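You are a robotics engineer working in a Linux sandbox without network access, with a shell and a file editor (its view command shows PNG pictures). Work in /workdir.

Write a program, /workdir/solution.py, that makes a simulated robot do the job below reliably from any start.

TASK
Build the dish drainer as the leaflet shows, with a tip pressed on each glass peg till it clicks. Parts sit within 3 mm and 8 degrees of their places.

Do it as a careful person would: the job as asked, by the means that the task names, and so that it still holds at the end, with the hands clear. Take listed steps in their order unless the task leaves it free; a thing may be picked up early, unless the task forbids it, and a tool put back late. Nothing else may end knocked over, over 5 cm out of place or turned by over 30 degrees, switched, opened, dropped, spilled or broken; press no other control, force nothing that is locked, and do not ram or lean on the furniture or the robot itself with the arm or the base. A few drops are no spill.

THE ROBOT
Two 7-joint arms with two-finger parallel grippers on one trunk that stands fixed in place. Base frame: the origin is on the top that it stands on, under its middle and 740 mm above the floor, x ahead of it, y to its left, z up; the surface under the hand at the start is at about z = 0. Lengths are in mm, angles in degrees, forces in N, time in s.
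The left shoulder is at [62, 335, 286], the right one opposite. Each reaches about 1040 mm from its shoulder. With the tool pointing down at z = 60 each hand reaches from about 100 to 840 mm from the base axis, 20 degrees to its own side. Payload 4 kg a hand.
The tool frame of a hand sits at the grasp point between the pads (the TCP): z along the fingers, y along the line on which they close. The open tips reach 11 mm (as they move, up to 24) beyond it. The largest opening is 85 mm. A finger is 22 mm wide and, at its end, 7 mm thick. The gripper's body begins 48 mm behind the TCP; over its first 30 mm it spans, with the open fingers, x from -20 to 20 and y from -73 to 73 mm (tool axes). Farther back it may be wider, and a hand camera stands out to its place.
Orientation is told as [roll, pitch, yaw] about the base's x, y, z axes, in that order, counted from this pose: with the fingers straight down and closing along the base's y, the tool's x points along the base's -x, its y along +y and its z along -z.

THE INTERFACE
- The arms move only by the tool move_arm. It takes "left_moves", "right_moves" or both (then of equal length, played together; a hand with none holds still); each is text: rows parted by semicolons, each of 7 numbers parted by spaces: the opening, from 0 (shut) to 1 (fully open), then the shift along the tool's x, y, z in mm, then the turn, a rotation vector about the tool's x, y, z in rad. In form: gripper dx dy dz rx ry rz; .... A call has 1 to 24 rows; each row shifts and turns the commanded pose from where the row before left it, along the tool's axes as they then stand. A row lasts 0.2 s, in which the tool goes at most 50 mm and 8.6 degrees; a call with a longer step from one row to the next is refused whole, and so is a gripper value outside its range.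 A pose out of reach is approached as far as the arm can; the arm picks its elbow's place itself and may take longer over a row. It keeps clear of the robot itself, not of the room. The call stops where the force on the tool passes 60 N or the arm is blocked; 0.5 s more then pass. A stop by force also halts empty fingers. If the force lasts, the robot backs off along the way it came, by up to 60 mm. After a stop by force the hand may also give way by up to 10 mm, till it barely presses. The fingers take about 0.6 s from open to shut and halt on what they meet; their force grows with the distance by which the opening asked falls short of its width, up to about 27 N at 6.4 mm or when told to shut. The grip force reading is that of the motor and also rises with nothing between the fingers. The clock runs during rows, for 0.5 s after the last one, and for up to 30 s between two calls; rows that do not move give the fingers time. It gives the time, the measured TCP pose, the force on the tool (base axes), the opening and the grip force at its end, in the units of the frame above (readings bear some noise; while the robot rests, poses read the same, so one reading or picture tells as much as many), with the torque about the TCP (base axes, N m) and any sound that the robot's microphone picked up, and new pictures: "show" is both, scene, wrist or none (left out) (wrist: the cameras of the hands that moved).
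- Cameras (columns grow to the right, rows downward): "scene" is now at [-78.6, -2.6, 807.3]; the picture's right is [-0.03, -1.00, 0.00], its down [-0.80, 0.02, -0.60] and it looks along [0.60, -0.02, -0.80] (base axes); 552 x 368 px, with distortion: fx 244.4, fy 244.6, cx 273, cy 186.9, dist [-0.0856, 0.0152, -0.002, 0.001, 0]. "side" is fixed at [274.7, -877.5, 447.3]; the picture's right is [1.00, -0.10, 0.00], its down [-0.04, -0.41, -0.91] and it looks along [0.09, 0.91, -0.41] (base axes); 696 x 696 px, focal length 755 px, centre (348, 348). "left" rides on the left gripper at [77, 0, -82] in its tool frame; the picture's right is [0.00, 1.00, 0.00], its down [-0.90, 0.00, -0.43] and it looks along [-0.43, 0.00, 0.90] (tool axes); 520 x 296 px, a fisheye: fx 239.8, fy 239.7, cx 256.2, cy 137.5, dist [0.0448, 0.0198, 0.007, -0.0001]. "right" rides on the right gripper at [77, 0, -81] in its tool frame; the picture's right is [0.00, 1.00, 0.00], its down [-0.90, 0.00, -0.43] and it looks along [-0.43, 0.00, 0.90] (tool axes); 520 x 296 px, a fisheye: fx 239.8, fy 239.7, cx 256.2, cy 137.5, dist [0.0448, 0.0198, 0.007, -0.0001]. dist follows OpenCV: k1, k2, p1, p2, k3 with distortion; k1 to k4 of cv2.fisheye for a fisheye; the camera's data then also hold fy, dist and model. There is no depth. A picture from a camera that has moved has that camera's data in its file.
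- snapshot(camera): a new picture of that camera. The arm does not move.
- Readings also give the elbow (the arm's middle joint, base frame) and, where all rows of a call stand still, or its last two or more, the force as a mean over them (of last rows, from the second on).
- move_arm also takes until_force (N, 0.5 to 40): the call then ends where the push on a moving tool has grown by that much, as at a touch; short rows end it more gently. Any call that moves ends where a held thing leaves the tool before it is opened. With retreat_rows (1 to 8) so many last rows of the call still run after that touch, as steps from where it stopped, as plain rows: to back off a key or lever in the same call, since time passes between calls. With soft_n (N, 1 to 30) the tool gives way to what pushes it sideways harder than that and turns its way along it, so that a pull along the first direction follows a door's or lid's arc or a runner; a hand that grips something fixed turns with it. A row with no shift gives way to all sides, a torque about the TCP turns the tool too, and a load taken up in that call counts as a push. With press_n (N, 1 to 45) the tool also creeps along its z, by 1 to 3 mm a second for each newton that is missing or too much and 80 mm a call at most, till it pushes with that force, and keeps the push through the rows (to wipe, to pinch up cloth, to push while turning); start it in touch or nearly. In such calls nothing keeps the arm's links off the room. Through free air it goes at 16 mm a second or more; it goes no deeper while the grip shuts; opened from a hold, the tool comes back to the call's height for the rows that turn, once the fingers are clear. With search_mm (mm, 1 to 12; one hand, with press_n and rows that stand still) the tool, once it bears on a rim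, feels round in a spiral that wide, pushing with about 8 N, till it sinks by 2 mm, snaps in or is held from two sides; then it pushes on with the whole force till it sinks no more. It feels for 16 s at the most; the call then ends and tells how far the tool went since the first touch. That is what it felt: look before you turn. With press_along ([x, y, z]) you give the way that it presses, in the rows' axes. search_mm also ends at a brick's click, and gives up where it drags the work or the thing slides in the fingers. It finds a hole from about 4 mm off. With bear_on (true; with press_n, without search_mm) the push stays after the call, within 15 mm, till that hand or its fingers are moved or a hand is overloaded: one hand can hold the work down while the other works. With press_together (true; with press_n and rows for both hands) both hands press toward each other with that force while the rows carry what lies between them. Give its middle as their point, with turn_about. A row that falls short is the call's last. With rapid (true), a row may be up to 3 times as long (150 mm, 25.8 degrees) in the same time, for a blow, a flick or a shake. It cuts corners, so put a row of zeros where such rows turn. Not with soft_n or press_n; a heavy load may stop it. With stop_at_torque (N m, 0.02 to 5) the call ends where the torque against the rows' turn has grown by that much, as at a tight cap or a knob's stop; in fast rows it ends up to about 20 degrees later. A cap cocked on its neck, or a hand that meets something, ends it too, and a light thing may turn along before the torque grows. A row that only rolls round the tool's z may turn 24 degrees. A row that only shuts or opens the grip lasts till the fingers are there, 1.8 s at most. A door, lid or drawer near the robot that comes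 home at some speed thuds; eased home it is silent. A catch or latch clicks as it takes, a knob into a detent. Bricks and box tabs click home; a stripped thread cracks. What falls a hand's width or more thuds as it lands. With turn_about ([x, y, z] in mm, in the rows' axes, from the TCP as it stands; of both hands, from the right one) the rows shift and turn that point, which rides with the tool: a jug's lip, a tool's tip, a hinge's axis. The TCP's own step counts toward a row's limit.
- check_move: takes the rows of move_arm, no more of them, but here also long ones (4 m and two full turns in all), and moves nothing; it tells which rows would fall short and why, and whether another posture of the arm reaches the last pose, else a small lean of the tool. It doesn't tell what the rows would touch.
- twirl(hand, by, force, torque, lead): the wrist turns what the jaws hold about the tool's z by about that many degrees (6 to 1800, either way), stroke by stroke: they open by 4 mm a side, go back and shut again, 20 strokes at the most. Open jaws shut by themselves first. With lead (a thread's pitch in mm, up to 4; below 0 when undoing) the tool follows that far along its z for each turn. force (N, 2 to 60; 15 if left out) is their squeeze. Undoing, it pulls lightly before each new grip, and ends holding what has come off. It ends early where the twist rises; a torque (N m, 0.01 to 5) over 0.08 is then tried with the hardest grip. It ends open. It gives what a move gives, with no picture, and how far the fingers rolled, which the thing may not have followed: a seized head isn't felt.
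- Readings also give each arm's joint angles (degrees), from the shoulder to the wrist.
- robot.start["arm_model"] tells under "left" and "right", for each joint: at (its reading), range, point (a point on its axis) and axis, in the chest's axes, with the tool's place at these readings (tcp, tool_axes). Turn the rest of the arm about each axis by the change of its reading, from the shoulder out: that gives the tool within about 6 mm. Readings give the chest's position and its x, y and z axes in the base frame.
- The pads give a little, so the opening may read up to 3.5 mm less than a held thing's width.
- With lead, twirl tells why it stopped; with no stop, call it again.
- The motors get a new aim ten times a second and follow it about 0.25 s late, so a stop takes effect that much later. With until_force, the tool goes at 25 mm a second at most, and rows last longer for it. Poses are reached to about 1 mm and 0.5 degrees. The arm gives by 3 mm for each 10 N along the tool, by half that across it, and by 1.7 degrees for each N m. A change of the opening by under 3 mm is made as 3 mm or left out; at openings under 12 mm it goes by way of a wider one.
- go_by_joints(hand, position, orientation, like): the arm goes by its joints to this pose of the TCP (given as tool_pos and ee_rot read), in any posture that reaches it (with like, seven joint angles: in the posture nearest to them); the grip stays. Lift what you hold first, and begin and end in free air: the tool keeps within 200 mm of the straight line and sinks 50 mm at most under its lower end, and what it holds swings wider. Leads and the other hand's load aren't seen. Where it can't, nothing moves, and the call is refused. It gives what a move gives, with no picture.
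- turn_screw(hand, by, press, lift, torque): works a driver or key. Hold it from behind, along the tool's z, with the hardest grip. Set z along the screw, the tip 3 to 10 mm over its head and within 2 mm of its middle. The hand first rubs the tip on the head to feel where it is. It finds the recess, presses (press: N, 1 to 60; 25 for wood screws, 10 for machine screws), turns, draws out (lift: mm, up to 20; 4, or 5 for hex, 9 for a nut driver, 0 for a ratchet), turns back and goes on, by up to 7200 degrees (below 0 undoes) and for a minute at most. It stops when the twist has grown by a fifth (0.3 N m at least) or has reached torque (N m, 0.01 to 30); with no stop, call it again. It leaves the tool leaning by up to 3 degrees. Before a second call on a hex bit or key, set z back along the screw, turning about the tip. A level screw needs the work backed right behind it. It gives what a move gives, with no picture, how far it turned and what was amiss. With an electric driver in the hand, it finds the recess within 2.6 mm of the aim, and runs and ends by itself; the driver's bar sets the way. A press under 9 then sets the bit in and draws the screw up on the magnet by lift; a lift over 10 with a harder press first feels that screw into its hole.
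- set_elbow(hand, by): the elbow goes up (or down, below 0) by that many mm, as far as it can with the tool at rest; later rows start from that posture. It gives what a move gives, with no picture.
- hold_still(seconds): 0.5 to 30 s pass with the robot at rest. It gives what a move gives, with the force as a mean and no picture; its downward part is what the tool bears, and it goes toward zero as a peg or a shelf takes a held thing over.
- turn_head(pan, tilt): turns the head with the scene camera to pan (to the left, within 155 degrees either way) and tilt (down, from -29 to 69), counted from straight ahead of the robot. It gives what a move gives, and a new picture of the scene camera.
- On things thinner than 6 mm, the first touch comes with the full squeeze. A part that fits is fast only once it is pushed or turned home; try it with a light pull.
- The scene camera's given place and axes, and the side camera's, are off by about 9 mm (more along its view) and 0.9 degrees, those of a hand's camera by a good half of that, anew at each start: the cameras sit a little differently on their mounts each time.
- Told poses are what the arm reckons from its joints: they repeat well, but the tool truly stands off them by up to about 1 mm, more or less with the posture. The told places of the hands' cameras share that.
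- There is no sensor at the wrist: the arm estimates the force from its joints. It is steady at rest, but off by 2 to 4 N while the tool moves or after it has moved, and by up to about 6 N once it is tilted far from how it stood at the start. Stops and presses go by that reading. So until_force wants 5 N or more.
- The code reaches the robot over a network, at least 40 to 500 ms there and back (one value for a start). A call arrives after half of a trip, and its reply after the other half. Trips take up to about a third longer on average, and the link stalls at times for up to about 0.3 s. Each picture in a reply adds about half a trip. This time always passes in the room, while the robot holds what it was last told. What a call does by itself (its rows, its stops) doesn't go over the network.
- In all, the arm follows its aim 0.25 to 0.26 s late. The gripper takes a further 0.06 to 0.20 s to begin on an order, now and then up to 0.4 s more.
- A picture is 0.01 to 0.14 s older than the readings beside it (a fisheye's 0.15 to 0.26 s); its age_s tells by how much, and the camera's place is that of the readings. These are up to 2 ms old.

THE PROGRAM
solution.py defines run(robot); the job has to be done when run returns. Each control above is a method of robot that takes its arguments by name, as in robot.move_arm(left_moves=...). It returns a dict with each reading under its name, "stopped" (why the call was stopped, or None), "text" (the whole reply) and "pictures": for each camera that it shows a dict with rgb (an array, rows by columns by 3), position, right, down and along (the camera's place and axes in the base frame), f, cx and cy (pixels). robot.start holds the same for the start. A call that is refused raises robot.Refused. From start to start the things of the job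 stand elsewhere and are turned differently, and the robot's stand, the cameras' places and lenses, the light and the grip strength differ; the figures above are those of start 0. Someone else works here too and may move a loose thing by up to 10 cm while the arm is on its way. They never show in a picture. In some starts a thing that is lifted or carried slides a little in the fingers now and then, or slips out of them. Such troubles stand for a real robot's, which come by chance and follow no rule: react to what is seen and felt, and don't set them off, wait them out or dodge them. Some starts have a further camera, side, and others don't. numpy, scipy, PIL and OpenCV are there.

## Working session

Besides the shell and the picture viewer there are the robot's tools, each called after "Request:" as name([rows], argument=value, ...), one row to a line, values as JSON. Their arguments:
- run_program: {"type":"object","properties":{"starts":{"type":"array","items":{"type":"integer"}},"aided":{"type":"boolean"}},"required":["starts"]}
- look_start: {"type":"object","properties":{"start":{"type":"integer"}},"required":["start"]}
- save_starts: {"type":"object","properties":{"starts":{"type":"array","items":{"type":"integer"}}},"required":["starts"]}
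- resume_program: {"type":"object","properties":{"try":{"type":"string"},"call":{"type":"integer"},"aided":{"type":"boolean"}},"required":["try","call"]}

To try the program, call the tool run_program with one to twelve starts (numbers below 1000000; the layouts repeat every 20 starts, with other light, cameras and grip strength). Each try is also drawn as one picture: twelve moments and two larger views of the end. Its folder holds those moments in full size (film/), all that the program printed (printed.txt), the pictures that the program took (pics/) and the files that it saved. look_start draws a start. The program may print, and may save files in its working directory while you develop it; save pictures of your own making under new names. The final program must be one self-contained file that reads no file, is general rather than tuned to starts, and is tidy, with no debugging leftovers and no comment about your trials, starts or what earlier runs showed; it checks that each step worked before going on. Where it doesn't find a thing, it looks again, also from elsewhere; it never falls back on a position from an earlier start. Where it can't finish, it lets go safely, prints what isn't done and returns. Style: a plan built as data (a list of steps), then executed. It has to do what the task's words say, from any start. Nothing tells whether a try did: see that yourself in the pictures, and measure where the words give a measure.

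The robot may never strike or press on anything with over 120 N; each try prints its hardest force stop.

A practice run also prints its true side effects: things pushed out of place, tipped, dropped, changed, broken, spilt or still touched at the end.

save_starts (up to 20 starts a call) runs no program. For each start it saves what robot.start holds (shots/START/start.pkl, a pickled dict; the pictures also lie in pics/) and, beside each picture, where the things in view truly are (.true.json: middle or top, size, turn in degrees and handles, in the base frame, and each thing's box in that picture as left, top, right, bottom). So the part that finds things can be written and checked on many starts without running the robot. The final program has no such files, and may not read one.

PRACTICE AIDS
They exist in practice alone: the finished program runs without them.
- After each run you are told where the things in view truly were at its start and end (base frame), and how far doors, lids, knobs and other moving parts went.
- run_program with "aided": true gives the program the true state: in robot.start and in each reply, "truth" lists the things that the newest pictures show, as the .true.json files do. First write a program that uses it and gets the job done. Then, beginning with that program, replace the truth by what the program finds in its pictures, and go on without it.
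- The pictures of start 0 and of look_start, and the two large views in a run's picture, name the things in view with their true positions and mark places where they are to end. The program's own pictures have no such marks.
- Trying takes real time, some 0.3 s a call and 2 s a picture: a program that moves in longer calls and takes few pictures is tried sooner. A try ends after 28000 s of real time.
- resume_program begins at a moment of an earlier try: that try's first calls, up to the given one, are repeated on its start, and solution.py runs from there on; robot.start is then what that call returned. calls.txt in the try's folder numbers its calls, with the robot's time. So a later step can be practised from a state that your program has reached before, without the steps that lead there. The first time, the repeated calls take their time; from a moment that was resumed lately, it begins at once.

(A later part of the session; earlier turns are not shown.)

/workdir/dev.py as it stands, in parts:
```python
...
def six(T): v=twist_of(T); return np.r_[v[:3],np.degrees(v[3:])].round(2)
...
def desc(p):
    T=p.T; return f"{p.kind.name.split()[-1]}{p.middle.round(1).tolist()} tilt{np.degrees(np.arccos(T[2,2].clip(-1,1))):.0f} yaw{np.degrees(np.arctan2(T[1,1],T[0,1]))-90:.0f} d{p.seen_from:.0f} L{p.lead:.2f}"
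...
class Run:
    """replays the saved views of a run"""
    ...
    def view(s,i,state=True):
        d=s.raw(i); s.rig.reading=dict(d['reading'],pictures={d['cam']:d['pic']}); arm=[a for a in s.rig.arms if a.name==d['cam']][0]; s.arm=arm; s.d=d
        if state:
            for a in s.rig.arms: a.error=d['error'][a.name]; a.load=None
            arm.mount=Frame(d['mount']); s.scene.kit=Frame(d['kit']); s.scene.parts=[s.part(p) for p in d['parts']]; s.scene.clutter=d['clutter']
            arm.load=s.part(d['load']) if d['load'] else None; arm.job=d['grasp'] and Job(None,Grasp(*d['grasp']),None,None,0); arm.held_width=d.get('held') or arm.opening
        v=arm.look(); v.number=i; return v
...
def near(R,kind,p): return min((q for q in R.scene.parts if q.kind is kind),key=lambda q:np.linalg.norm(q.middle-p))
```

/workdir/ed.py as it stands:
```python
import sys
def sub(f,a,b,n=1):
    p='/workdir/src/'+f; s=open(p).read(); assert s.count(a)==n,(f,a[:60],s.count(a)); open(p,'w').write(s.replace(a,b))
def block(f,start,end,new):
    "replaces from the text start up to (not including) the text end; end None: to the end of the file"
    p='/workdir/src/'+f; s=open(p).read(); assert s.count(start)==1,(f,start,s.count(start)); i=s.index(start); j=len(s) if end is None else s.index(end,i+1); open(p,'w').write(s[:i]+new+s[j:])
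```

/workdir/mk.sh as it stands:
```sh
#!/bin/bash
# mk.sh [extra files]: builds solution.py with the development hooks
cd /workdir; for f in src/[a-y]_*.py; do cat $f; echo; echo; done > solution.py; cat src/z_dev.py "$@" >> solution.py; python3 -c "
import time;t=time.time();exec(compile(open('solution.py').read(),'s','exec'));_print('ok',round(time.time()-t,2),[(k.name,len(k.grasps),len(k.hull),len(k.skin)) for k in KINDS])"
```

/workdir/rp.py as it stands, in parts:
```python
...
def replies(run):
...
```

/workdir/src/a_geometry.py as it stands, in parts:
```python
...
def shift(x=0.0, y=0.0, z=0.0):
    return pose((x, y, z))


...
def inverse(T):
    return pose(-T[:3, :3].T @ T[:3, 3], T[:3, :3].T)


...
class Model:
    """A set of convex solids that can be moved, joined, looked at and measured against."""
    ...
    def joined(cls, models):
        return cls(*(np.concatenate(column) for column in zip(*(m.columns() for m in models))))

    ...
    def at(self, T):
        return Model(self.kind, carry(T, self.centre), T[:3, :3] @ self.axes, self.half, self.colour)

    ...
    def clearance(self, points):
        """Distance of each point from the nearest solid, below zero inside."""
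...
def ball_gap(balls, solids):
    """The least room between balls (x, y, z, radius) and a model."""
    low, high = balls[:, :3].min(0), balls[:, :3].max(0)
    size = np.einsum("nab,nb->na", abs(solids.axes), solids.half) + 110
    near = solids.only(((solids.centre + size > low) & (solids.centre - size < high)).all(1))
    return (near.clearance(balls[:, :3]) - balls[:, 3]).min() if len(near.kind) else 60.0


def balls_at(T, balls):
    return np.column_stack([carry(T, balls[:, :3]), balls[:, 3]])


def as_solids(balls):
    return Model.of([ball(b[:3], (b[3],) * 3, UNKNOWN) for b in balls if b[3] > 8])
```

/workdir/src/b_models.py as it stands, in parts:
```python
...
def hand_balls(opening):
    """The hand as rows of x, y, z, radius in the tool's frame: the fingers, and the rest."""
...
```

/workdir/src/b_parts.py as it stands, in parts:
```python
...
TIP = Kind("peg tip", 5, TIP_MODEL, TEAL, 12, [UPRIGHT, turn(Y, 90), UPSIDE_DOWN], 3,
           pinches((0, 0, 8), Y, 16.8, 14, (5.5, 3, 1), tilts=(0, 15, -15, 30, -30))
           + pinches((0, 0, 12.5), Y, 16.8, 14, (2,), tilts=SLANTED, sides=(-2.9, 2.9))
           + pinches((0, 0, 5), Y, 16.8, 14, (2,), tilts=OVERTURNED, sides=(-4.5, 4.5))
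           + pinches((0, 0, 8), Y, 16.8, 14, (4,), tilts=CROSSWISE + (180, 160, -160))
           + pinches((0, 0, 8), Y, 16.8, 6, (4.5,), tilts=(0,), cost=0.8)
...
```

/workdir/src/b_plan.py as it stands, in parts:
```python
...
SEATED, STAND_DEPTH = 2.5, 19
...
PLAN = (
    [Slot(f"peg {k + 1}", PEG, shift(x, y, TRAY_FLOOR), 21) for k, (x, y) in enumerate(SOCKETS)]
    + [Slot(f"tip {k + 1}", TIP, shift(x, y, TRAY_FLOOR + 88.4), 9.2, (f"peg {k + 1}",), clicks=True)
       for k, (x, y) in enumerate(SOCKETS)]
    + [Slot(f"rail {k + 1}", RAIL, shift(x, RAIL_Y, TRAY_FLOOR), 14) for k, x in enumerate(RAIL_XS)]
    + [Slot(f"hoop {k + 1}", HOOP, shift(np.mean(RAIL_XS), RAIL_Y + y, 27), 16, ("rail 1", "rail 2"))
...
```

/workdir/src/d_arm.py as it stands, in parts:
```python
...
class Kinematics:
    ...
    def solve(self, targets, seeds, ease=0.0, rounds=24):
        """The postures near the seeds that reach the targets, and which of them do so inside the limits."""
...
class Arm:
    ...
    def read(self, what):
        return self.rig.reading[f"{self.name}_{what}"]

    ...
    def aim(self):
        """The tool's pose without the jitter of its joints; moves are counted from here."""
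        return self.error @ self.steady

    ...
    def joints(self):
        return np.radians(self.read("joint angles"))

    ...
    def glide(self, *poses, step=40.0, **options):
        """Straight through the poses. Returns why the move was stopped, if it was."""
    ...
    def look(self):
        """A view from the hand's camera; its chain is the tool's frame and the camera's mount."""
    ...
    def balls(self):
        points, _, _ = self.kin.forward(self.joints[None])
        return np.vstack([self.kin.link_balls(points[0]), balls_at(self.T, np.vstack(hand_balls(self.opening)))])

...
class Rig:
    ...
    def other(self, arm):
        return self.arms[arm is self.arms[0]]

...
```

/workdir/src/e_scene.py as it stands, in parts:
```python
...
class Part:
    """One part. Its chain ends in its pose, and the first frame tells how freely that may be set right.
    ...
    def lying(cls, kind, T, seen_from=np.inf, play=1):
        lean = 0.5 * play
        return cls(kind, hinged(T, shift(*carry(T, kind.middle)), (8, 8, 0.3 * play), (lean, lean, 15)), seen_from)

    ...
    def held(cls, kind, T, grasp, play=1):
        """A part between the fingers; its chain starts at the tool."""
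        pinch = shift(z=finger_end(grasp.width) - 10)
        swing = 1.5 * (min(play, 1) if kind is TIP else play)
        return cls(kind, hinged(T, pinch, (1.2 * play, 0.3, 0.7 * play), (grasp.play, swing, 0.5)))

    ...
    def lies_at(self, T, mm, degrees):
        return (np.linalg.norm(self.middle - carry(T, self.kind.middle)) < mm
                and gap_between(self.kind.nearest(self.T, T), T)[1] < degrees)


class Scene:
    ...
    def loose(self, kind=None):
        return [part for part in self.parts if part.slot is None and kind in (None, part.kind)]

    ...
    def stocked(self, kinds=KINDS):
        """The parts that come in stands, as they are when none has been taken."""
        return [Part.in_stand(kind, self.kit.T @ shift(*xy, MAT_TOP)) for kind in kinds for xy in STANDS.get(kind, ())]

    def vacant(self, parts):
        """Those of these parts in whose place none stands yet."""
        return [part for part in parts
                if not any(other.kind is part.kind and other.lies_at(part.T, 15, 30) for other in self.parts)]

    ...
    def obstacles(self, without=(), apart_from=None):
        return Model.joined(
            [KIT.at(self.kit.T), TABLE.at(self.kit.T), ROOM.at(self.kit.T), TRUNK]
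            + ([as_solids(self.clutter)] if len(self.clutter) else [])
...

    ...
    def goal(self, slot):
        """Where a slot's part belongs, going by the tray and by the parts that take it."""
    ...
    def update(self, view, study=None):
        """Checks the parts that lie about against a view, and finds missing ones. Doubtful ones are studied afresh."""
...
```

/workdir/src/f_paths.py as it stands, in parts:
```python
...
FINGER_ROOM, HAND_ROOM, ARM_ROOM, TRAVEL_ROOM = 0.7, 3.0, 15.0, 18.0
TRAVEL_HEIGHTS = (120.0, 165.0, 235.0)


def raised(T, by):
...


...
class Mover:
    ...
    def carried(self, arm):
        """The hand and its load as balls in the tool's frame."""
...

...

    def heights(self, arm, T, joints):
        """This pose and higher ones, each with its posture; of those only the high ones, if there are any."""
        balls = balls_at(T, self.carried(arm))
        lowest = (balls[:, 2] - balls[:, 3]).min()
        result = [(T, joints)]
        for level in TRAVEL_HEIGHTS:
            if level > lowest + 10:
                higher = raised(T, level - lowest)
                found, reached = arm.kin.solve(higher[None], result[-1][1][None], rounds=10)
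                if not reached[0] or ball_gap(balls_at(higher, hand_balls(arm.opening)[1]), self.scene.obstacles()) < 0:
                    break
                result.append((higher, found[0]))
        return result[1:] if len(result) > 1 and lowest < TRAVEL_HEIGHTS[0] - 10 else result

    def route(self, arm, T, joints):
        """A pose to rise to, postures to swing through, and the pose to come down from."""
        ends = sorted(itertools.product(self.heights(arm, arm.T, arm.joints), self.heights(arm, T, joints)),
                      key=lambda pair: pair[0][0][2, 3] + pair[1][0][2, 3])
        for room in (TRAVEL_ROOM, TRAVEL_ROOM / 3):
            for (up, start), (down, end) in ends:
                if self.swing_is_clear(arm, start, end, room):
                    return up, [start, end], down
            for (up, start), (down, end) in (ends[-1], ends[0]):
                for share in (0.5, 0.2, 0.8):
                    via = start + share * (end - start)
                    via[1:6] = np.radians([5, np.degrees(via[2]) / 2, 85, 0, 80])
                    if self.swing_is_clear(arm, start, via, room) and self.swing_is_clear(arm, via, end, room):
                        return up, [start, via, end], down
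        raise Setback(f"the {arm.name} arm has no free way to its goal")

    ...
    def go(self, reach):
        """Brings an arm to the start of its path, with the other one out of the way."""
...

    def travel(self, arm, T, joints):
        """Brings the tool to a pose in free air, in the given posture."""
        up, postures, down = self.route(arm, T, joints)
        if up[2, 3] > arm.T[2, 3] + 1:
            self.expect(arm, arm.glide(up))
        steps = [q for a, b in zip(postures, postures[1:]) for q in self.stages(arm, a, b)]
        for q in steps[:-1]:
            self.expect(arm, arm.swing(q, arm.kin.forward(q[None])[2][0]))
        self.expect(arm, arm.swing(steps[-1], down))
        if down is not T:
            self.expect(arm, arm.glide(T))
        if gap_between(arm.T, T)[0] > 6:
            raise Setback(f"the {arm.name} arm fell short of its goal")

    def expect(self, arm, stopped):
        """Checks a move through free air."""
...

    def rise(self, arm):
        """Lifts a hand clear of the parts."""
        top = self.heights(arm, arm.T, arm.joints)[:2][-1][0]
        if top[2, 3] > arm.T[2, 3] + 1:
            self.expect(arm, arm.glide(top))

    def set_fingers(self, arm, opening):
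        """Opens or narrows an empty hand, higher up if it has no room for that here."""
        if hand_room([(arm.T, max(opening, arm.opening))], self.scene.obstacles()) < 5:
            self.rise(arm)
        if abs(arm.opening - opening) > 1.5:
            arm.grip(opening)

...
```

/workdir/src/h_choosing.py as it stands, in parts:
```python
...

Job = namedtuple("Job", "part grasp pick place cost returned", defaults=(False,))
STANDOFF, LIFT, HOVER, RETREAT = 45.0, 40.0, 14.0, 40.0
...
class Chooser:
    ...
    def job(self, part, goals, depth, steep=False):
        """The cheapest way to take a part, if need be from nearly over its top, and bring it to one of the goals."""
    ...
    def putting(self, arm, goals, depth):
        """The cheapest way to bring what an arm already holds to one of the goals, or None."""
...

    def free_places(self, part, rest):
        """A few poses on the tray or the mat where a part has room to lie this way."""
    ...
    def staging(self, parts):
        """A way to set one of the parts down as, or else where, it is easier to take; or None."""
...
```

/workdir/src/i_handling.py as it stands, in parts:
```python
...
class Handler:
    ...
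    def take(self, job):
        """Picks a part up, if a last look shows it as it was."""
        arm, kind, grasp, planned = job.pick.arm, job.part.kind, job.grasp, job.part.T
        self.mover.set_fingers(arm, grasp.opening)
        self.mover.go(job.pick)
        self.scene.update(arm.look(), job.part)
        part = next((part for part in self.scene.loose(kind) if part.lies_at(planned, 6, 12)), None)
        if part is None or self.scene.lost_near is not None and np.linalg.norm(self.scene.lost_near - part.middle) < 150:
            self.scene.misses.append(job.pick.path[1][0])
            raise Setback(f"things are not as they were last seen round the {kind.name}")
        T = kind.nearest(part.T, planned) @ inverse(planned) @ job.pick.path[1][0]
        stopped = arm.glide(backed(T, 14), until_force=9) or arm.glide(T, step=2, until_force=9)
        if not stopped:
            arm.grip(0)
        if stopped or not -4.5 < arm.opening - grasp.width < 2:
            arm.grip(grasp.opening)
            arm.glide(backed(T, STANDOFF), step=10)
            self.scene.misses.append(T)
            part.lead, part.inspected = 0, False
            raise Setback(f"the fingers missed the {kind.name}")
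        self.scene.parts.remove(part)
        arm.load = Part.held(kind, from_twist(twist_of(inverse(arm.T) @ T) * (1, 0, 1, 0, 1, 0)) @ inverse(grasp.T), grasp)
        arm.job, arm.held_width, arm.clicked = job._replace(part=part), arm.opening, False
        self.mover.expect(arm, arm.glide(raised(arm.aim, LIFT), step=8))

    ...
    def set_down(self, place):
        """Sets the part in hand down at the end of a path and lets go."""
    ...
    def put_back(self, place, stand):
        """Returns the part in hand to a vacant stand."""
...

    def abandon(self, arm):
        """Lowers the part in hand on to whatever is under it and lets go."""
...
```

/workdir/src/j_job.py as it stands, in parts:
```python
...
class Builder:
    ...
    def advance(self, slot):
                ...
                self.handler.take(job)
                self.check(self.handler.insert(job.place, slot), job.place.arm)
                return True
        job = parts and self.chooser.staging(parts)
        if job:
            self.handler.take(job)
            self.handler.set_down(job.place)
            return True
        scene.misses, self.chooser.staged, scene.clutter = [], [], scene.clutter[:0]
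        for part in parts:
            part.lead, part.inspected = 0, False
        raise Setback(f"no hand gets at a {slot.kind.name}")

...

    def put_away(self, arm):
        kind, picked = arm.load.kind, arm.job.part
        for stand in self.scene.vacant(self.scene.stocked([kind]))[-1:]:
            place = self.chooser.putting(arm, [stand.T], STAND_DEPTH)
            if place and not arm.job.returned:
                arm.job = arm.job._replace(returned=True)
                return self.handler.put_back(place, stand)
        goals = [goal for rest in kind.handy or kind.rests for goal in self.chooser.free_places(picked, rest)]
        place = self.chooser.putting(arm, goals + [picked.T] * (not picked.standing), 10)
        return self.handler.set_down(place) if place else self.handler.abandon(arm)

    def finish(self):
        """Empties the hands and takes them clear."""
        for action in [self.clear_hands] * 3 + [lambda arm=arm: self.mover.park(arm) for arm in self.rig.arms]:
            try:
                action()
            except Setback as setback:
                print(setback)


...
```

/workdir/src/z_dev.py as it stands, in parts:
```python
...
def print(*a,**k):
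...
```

```bash
cd /workdir && export OMP_NUM_THREADS=1 OPENBLAS_NUM_THREADS=1 && grep -n "^--- 284" -A22 runs/012_start36/replies.txt | cut -c1-160; cat > t35.py <<'EOF'
from dev import *
import re
R=Run('012_start36'); v=R.view(58); arm=R.arm; sc=R.scene; mv=R.mover
txt=open('runs/012_start36/replies.txt').read().split('--- 284 ')[1].split('--- 285')[0]
rd=dict(R.rig.reading)
for l in txt.split('\n'):
    k,_,x=l.partition(': ')
    if k in rd and k!='text':
        try: rd[k]=eval(x)
        except Exception: pass
R.rig.reading=rd
tip=near(R,TIP,(158,-319,10)); sc.parts.remove(tip)
g=TIP.grasps[6]; arm.load=Part.held(TIP,inverse(g.T),g); arm.job=Job(tip,g,None,None,0)
print(six(arm.T),np.degrees(arm.joints))
for dz in range(0,260,20):
    T=raised(arm.T,dz); f,r=hand_balls(arm.opening); b=balls_at(T,r)
    o=sc.obstacles(); c=o.clearance(b[:,:3])-b[:,3]; other=as_solids(R.rig.other(arm).balls())
    print(dz,round(c.min(),1),b[c.argmin()].round(),'other',round(ball_gap(b,other),1))
print([six(h[0]) for h in mv.heights(arm,arm.T,arm.joints)])
EOF
python3 t35.py
```

```text
6363:--- 284 move_arm {'left_moves': '0.00000 -2.06193 0.01212 -7.72970 0.00000 0.00000 0.00000; 0..'}
6364-time: 582.8
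6365-left_tool_pos: [163.8, -318.8, 68.8]
6366-left_ee_rot: [0.1, -15.0, 179.9]
6367-left_contact_force: [-0.8, 0.3, 1.0]
6368-left_ft_torque: [-0.06, -0.1, -0.14]
6369-left_gripper_width: 14.1
6370-left_grip_force: 32.6
6371-left_joint angles: [74.9, 63.7, 2.6, 45.7, -17.3, 75.5, -68.5]
6372-left_elbow: [162.9, -33.0, 472.1]
6373-right_tool_pos: [469.9, -398.9, 754.6]
6374-right_ee_rot: [0.9, 67.7, 170.7]
6375-right_contact_force: [1.0, -0.7, 0.0]
6376-right_ft_torque: [-0.06, 0.19, -0.09]
6377-right_gripper_width: 84.7
6378-right_grip_force: 0.1
6379-right_joint angles: [-9.8, -17.3, -0.5, 71.3, 1.0, 58.3, -0.6]
6380-right_elbow: [-64.0, -314.0, 688.0]
6381-left joints allow a turn about the tool's z of: [140.0, -120.0]
6382-chest position: [0.3, -0.1, 285.8]
6383-chest axes: [[1.0, 0.0, 0.0], [0.0, 1.0, 0.0], [0.0, 0.0, 1.0]]
6384-head pan, tilt: [-7.1, 58.0]
[ 164.28 -319.15   68.03  178.39   -0.02  -23.38] [ 74.9  63.7   2.6  45.7 -17.3  75.5 -68.5]
0 5.0 [ 144. -319.  177.   19.] other 107.4
20 5.0 [ 144. -319.  197.   19.] other 103.7
40 5.0 [ 144. -319.  217.   19.] other 99.1
60 5.0 [ 144. -319.  237.   19.] other 90.7
80 5.0 [ 144. -319.  257.   19.] other 76.1
100 5.0 [ 144. -319.  277.   19.] other 63.9
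120 5.0 [ 144. -319.  297.   19.] other 55.2
140 5.0 [ 144. -319.  317.   19.] other 50.6
160 5.1 [ 144. -319.  337.   19.] other 45.3
180 13.6 [ 144. -319.  357.   19.] other 44.9
200 29.4 [ 144. -319.  377.   19.] other 44.9
220 32.4 [ 163. -339.  312.   11.] other 44.9
240 32.4 [ 163. -339.  332.   11.] other 44.9
[array([ 164.28, -319.15,  151.22,  178.39,   -0.02,  -23.38]), array([ 164.28, -319.15,  196.22,  178.39,   -0.02,  -23.38])]
```

```bash
cd /workdir && export OMP_NUM_THREADS=1 OPENBLAS_NUM_THREADS=1 && cat > /tmp/e3.py <<'EOF'
from ed import *
block('f_paths.py','    def heights(self, arm, T, joints):','    def route(self','''    def heights(self, arm, T, joints):
        """This pose and higher ones, each with its posture; of those only the high ones, if there are any.
        Where the hand is close to something, the higher ones also lie a step away from that."""
        hand, solids = self.carried(arm), self.scene.obstacles()
        around = Model.joined([solids, as_solids(self.rig.other(arm).balls())])
        balls = balls_at(T, hand)
        lowest = (balls[:, 2] - balls[:, 3]).min()
        result = [(T, joints)]
        for higher in (raised(T, level - lowest) for level in TRAVEL_HEIGHTS if level > lowest + 10):
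            aside = max((shift(*step) @ higher for step in SIDESTEPS),
                        key=lambda S: min(ball_gap(balls_at(S, hand), around), TRAVEL_ROOM + 4))
            found, reached = arm.kin.solve(aside[None], result[-1][1][None], rounds=10)
            if not reached[0] or ball_gap(balls_at(higher, hand_balls(arm.opening)[1]), solids) < 0:
                break
            result.append((aside, found[0]))
        return result[1:] if len(result) > 1 and lowest < TRAVEL_HEIGHTS[0] - 10 else result

''')
sub('f_paths.py','''TRAVEL_HEIGHTS = (120.0, 165.0, 235.0)
''','''TRAVEL_HEIGHTS = (120.0, 165.0, 235.0)
SIDESTEPS = sorted(itertools.product((0, 25, -25), repeat=2), key=np.linalg.norm)
''')
sub('f_paths.py','''        if up[2, 3] > arm.T[2, 3] + 1:
            self.expect(arm, arm.glide(up))
        steps =''','''        self.climb(arm, up)
        steps =''')
sub('f_paths.py','''            self.expect(arm, arm.glide(T))
''','''            self.expect(arm, arm.glide(raised(T, down[2, 3] - T[2, 3]), T))
''')
block('f_paths.py','    def rise(self, arm):','    def set_fingers','''    def climb(self, arm, T):
        """Straight up to a pose's height, then over to it."""
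        if T[2, 3] > arm.T[2, 3] + 1:
            self.expect(arm, arm.glide(raised(arm.aim, T[2, 3] - arm.aim[2, 3]), T))

''')
sub('f_paths.py','''            self.rise(arm)
''','''            self.climb(arm, self.heights(arm, arm.T, arm.joints)[:2][-1][0])
''')
sub('h_choosing.py','"part grasp pick place cost returned", defaults=(False,))','"part grasp pick place cost tries", defaults=(0,))')
block('j_job.py','    def put_away(self, arm):','    def finish','''    def put_away(self, arm):
        """Returns a load to a stand; if that fails, lays it in a free place; if that fails, lowers it where it is."""
        kind, picked, tries = arm.load.kind, arm.job.part, arm.job.tries
        arm.job = arm.job._replace(tries=tries + 1)
        for stand in self.scene.vacant(self.scene.stocked([kind]))[-1:]:
            place = tries == 0 and self.chooser.putting(arm, [stand.T], STAND_DEPTH)
            if place:
                return self.handler.put_back(place, stand)
        goals = [goal for rest in kind.handy or kind.rests for goal in self.chooser.free_places(picked, rest)]
        place = tries < 2 and self.chooser.putting(arm, goals + [picked.T] * (not picked.standing), 10)
        return self.handler.set_down(place) if place else self.handler.abandon(arm)

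''')
sub('j_job.py','''        scene.misses, self.chooser.staged, scene.clutter = [], [], scene.clutter[:0]
        for part in parts:
            part.lead, part.inspected = 0, False
''','''        scene.misses, self.chooser.staged = [], []
        for part in parts:
            part.lead, part.inspected = 0, False
            scene.clutter = scene.clutter[part.kind.model.at(part.T).clearance(scene.clutter[:, :3]) > 10]
''')
sub('i_handling.py','''        self.mover.set_fingers(arm, grasp.opening)
        self.mover.go(job.pick)
        self.scene.update(arm.look(), job.part)
        part = next((part for part in self.scene.loose(kind) if part.lies_at(planned, 6, 12)), None)
        if part is None or self.scene.lost_near is not None and np.linalg.norm(self.scene.lost_near - part.middle) < 150:
            self.scene.misses.append(job.pick.path[1][0])
''','''        self.scene.misses.append(job.pick.path[1][0])
        self.mover.set_fingers(arm, grasp.opening)
        self.mover.go(job.pick)
        self.scene.update(arm.look(), job.part)
        part = next((part for part in self.scene.loose(kind) if part.lies_at(planned, 6, 12)), None)
        if part is None or self.scene.lost_near is not None and np.linalg.norm(self.scene.lost_near - part.middle) < 150:
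''')
sub('i_handling.py','''            self.scene.misses.append(T)
''','')
sub('i_handling.py','''        self.scene.parts.remove(part)
        arm.load = Part.held(kind, from''','''        self.scene.misses.pop()
        self.scene.parts.remove(part)
        arm.load = Part.held(kind, from''')
EOF
PYTHONPATH=. python3 /tmp/e3.py; cat >> t35.py <<'EOF'
ch=Chooser(R.rig,sc,mv); s=[s for s in PLAN if s.name=='tip 4'][0]
pl=ch.putting(arm,[sc.goal(s)],s.depth); t=time.time()
up,ps,down=mv.route(arm,pl.path[0][0],pl.joints[0]); print(six(up),len(ps),six(down),time.time()-t)
print(TIP.model.clearance(np.zeros((0,3))).shape)
EOF
python3 t35.py | tail -3
```

```text
[array([ 189.28, -319.15,  151.22,  178.39,   -0.02,  -23.38]), array([ 189.28, -319.15,  196.22,  178.39,   -0.02,  -23.38])]
[ 189.28 -319.15  151.22  178.39   -0.02  -23.38] 2 [468.45  -1.22 196.22 168.86  45.2  -22.14] 0.12490200996398926
(0,)
```

```bash
cd /workdir && export OMP_NUM_THREADS=1 OPENBLAS_NUM_THREADS=1 && cat > t36.py <<'EOF'
from dev import *
f=lambda T:f"tilt{np.degrees(np.arccos(-T[2,2].clip(-1,1))):.0f} cam{np.degrees(np.arctan2(T[1,0],T[0,0])):.0f}"
print(len(TIP.grasps))
for run,i in [('012_start20',30),('012_start34',30),('012_start36',30),('012_start30',30),('012_start33',30),('012_start23',30),('012_start31',30)]:
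    try: R=Run(run); v=R.view(i)
    except Exception as e: print(run,e); continue
    sc=R.scene; R.arm.load=None; ch=Chooser(R.rig,sc,R.mover)
    s=[s for s in PLAN if s.name=='tip 1'][0]
    for p in sc.loose(TIP):
        for step in range(3):
            t=time.time(); j=ch.job(p,[sc.goal(s)],s.depth,steep=True)
            if j: print(run,desc(p),'DIRECT',j.pick.arm.name,f(j.pick.path[1][0]),f'{time.time()-t:.1f}s'); break
            j=ch.staging([p])
            if not j: print(run,desc(p),'NONE'); break
            G=j.place.path[1][0]@inverse(j.grasp.T); q=Part.lying(TIP,G)
            print(run,desc(p),'STAGE',j.pick.arm.name,f(j.pick.path[1][0]),f(j.place.path[1][0]),'->',desc(q),f'{time.time()-t:.1f}s')
            sc.parts.remove(p); sc.parts.append(q); p=q
        sc.parts.remove(p)
EOF
python3 t36.py
```

```text
45
012_start20 tip[180.9, -70.4, 10.3] tilt0 yaw-0 d381 L0.01 DIRECT right tilt0 cam30 0.7s
012_start20 tip[185.1, -109.6, 10.3] tilt0 yaw0 d350 L0.10 DIRECT left tilt0 cam-150 0.6s
012_start20 tip[157.8, -298.6, 10.9] tilt14 yaw1 d301 L0.01 DIRECT left tilt17 cam32 1.1s
012_start20 tip[238.6, -427.4, 8.7] tilt90 yaw-88 d285 L0.07 STAGE right tilt45 cam92 tilt45 cam150 -> tip[356.0, 52.2, 31.4] tilt0 yaw-30 dinf L0.00 0.5s
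012_start20 tip[356.0, 52.2, 31.4] tilt0 yaw-30 dinf L0.00 DIRECT right tilt0 cam-0 0.6s
012_start20 tip[249.4, -373.7, 21.4] tilt0 yaw-0 d270 L0.28 DIRECT right tilt15 cam-30 4.4s
012_start34 tip[172.9, 172.0, 10.3] tilt0 yaw-0 d385 L-0.01 DIRECT left tilt15 cam-60 4.0s
012_start34 tip[145.7, 6.4, 10.5] tilt0 yaw-0 d419 L0.05 DIRECT left tilt0 cam-90 0.5s
012_start34 tip[231.2, 94.1, 21.3] tilt0 yaw0 d327 L0.19 DIRECT left tilt0 cam-60 0.6s
012_start34 tip[158.2, -78.2, 10.6] tilt0 yaw0 d410 L-0.01 DIRECT left tilt0 cam-90 0.6s
012_start34 tip[227.9, -191.8, 10.5] tilt180 yaw0 d274 L0.31 STAGE left tilt45 cam-120 tilt45 cam-90 -> tip[355.2, 302.0, 29.3] tilt90 yaw90 dinf L0.00 1.2s
012_start34 tip[355.2, 302.0, 29.3] tilt90 yaw90 dinf L0.00 STAGE left tilt45 cam-90 tilt45 cam-60 -> tip[355.2, 272.0, 31.0] tilt0 yaw-240 dinf L0.00 0.6s
012_start34 tip[355.2, 272.0, 31.0] tilt0 yaw-240 dinf L0.00 DIRECT left tilt0 cam-30 0.9s
012_start36 tip[236.8, -99.3, 20.8] tilt0 yaw-0 d334 L0.17 DIRECT right tilt0 cam60 0.8s
012_start36 tip[141.5, -199.8, 10.0] tilt0 yaw-0 d427 L-0.00 DIRECT left tilt0 cam-90 0.6s
012_start36 tip[158.6, -318.7, 10.0] tilt0 yaw0 d319 L0.06 DIRECT left tilt15 cam-0 1.4s
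012_start36 tip[155.4, -282.7, 10.0] tilt0 yaw-0 d305 L0.07 DIRECT left tilt15 cam-0 1.2s
012_start36 tip[179.4, -149.4, 10.1] tilt180 yaw0 d278 L0.22 STAGE right tilt45 cam90 tilt45 cam90 -> tip[356.1, 102.5, 29.1] tilt90 yaw-90 dinf L0.00 1.1s
012_start36 tip[356.1, 102.5, 29.1] tilt90 yaw-90 dinf L0.00 STAGE left tilt45 cam-90 tilt45 cam-120 -> tip[326.1, 102.5, 30.7] tilt0 yaw60 dinf L0.00 0.5s
012_start36 tip[326.1, 102.5, 30.7] tilt0 yaw60 dinf L0.00 DIRECT right tilt0 cam60 0.8s
012_start30 tip[229.0, -88.8, 21.5] tilt0 yaw-0 d332 L0.16 DIRECT right tilt0 cam60 0.7s
012_start30 tip[153.7, -339.7, 10.7] tilt0 yaw-0 d397 L0.05 DIRECT left tilt15 cam30 1.3s
012_start30 tip[201.8, -572.7, 9.2] tilt90 yaw-78 d283 L0.12 STAGE right tilt45 cam102 tilt45 cam120 -> tip[355.7, -98.0, 31.5] tilt0 yaw-60 dinf L0.00 0.7s
012_start30 tip[355.7, -98.0, 31.5] tilt0 yaw-60 dinf L0.00 DIRECT right tilt0 cam30 0.6s
012_start30 tip[177.8, -426.7, 10.8] tilt0 yaw-0 d311 L0.12 DIRECT left tilt15 cam-120 3.6s
012_start30 tip[192.9, -506.9, 10.8] tilt0 yaw-0 d284 L0.11 DIRECT right tilt15 cam0 2.5s
012_start33 tip[224.7, -89.5, 21.1] tilt0 yaw-0 d340 L0.18 DIRECT right tilt0 cam60 0.5s
012_start33 tip[224.8, -199.5, 21.2] tilt0 yaw-0 d334 L0.18 DIRECT left tilt0 cam-90 0.6s
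012_start33 tip[180.3, -250.4, 10.1] tilt0 yaw-0 d387 L0.07 DIRECT left tilt0 cam-90 0.6s
012_start33 tip[144.9, -190.3, 10.1] tilt0 yaw-0 d388 L0.09 DIRECT left tilt0 cam-90 0.4s
012_start33 tip[142.7, -319.5, 10.1] tilt0 yaw-0 d290 L0.10 DIRECT left tilt30 cam30 0.7s
012_start23 tip[175.4, 70.3, 10.2] tilt0 yaw-0 d383 L0.02 DIRECT left tilt0 cam-90 0.7s
012_start23 tip[151.8, 105.1, 10.2] tilt0 yaw-0 d387 L-0.02 DIRECT left tilt15 cam-60 2.8s
012_start23 tip[225.5, -85.9, 21.4] tilt0 yaw-0 d290 L0.18 DIRECT left tilt0 cam-90 0.7s
012_start23 tip[215.9, -2.0, 21.2] tilt0 yaw-0 d272 L0.39 DIRECT left tilt0 cam-90 0.5s
012_start23 tip[186.1, -45.7, 10.3] tilt0 yaw-0 d294 L0.02 DIRECT left tilt0 cam-30 0.4s
012_start31 tip[215.8, 96.3, 21.2] tilt0 yaw0 d351 L0.13 DIRECT right tilt0 cam30 0.6s
012_start31 tip[269.7, -242.1, 21.3] tilt0 yaw0 d397 L0.05 DIRECT left tilt0 cam-90 0.6s
012_start31 tip[216.5, -27.9, 21.2] tilt0 yaw-0 d340 L0.19 DIRECT right tilt0 cam30 0.6s
012_start31 tip[228.0, -224.3, 21.3] tilt0 yaw0 d354 L0.15 DIRECT left tilt0 cam-90 0.6s
012_start31 tip[181.8, -237.7, 10.3] tilt0 yaw-0 d394 L0.06 DIRECT left tilt0 cam-90 0.5s
```

```bash
cd /workdir && ./mk.sh && cp -r src bak/src_g
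```

```text
ok 1.58 [('glass peg', 25, 120, 8), ('peg tip', 45, 68, 10), ('bamboo rail', 135, 304, 88), ('plate hoop', 26, 360, 40), ('cutlery pot', 42, 1404, 70), ('pot divider', 43, 156, 23)]
```

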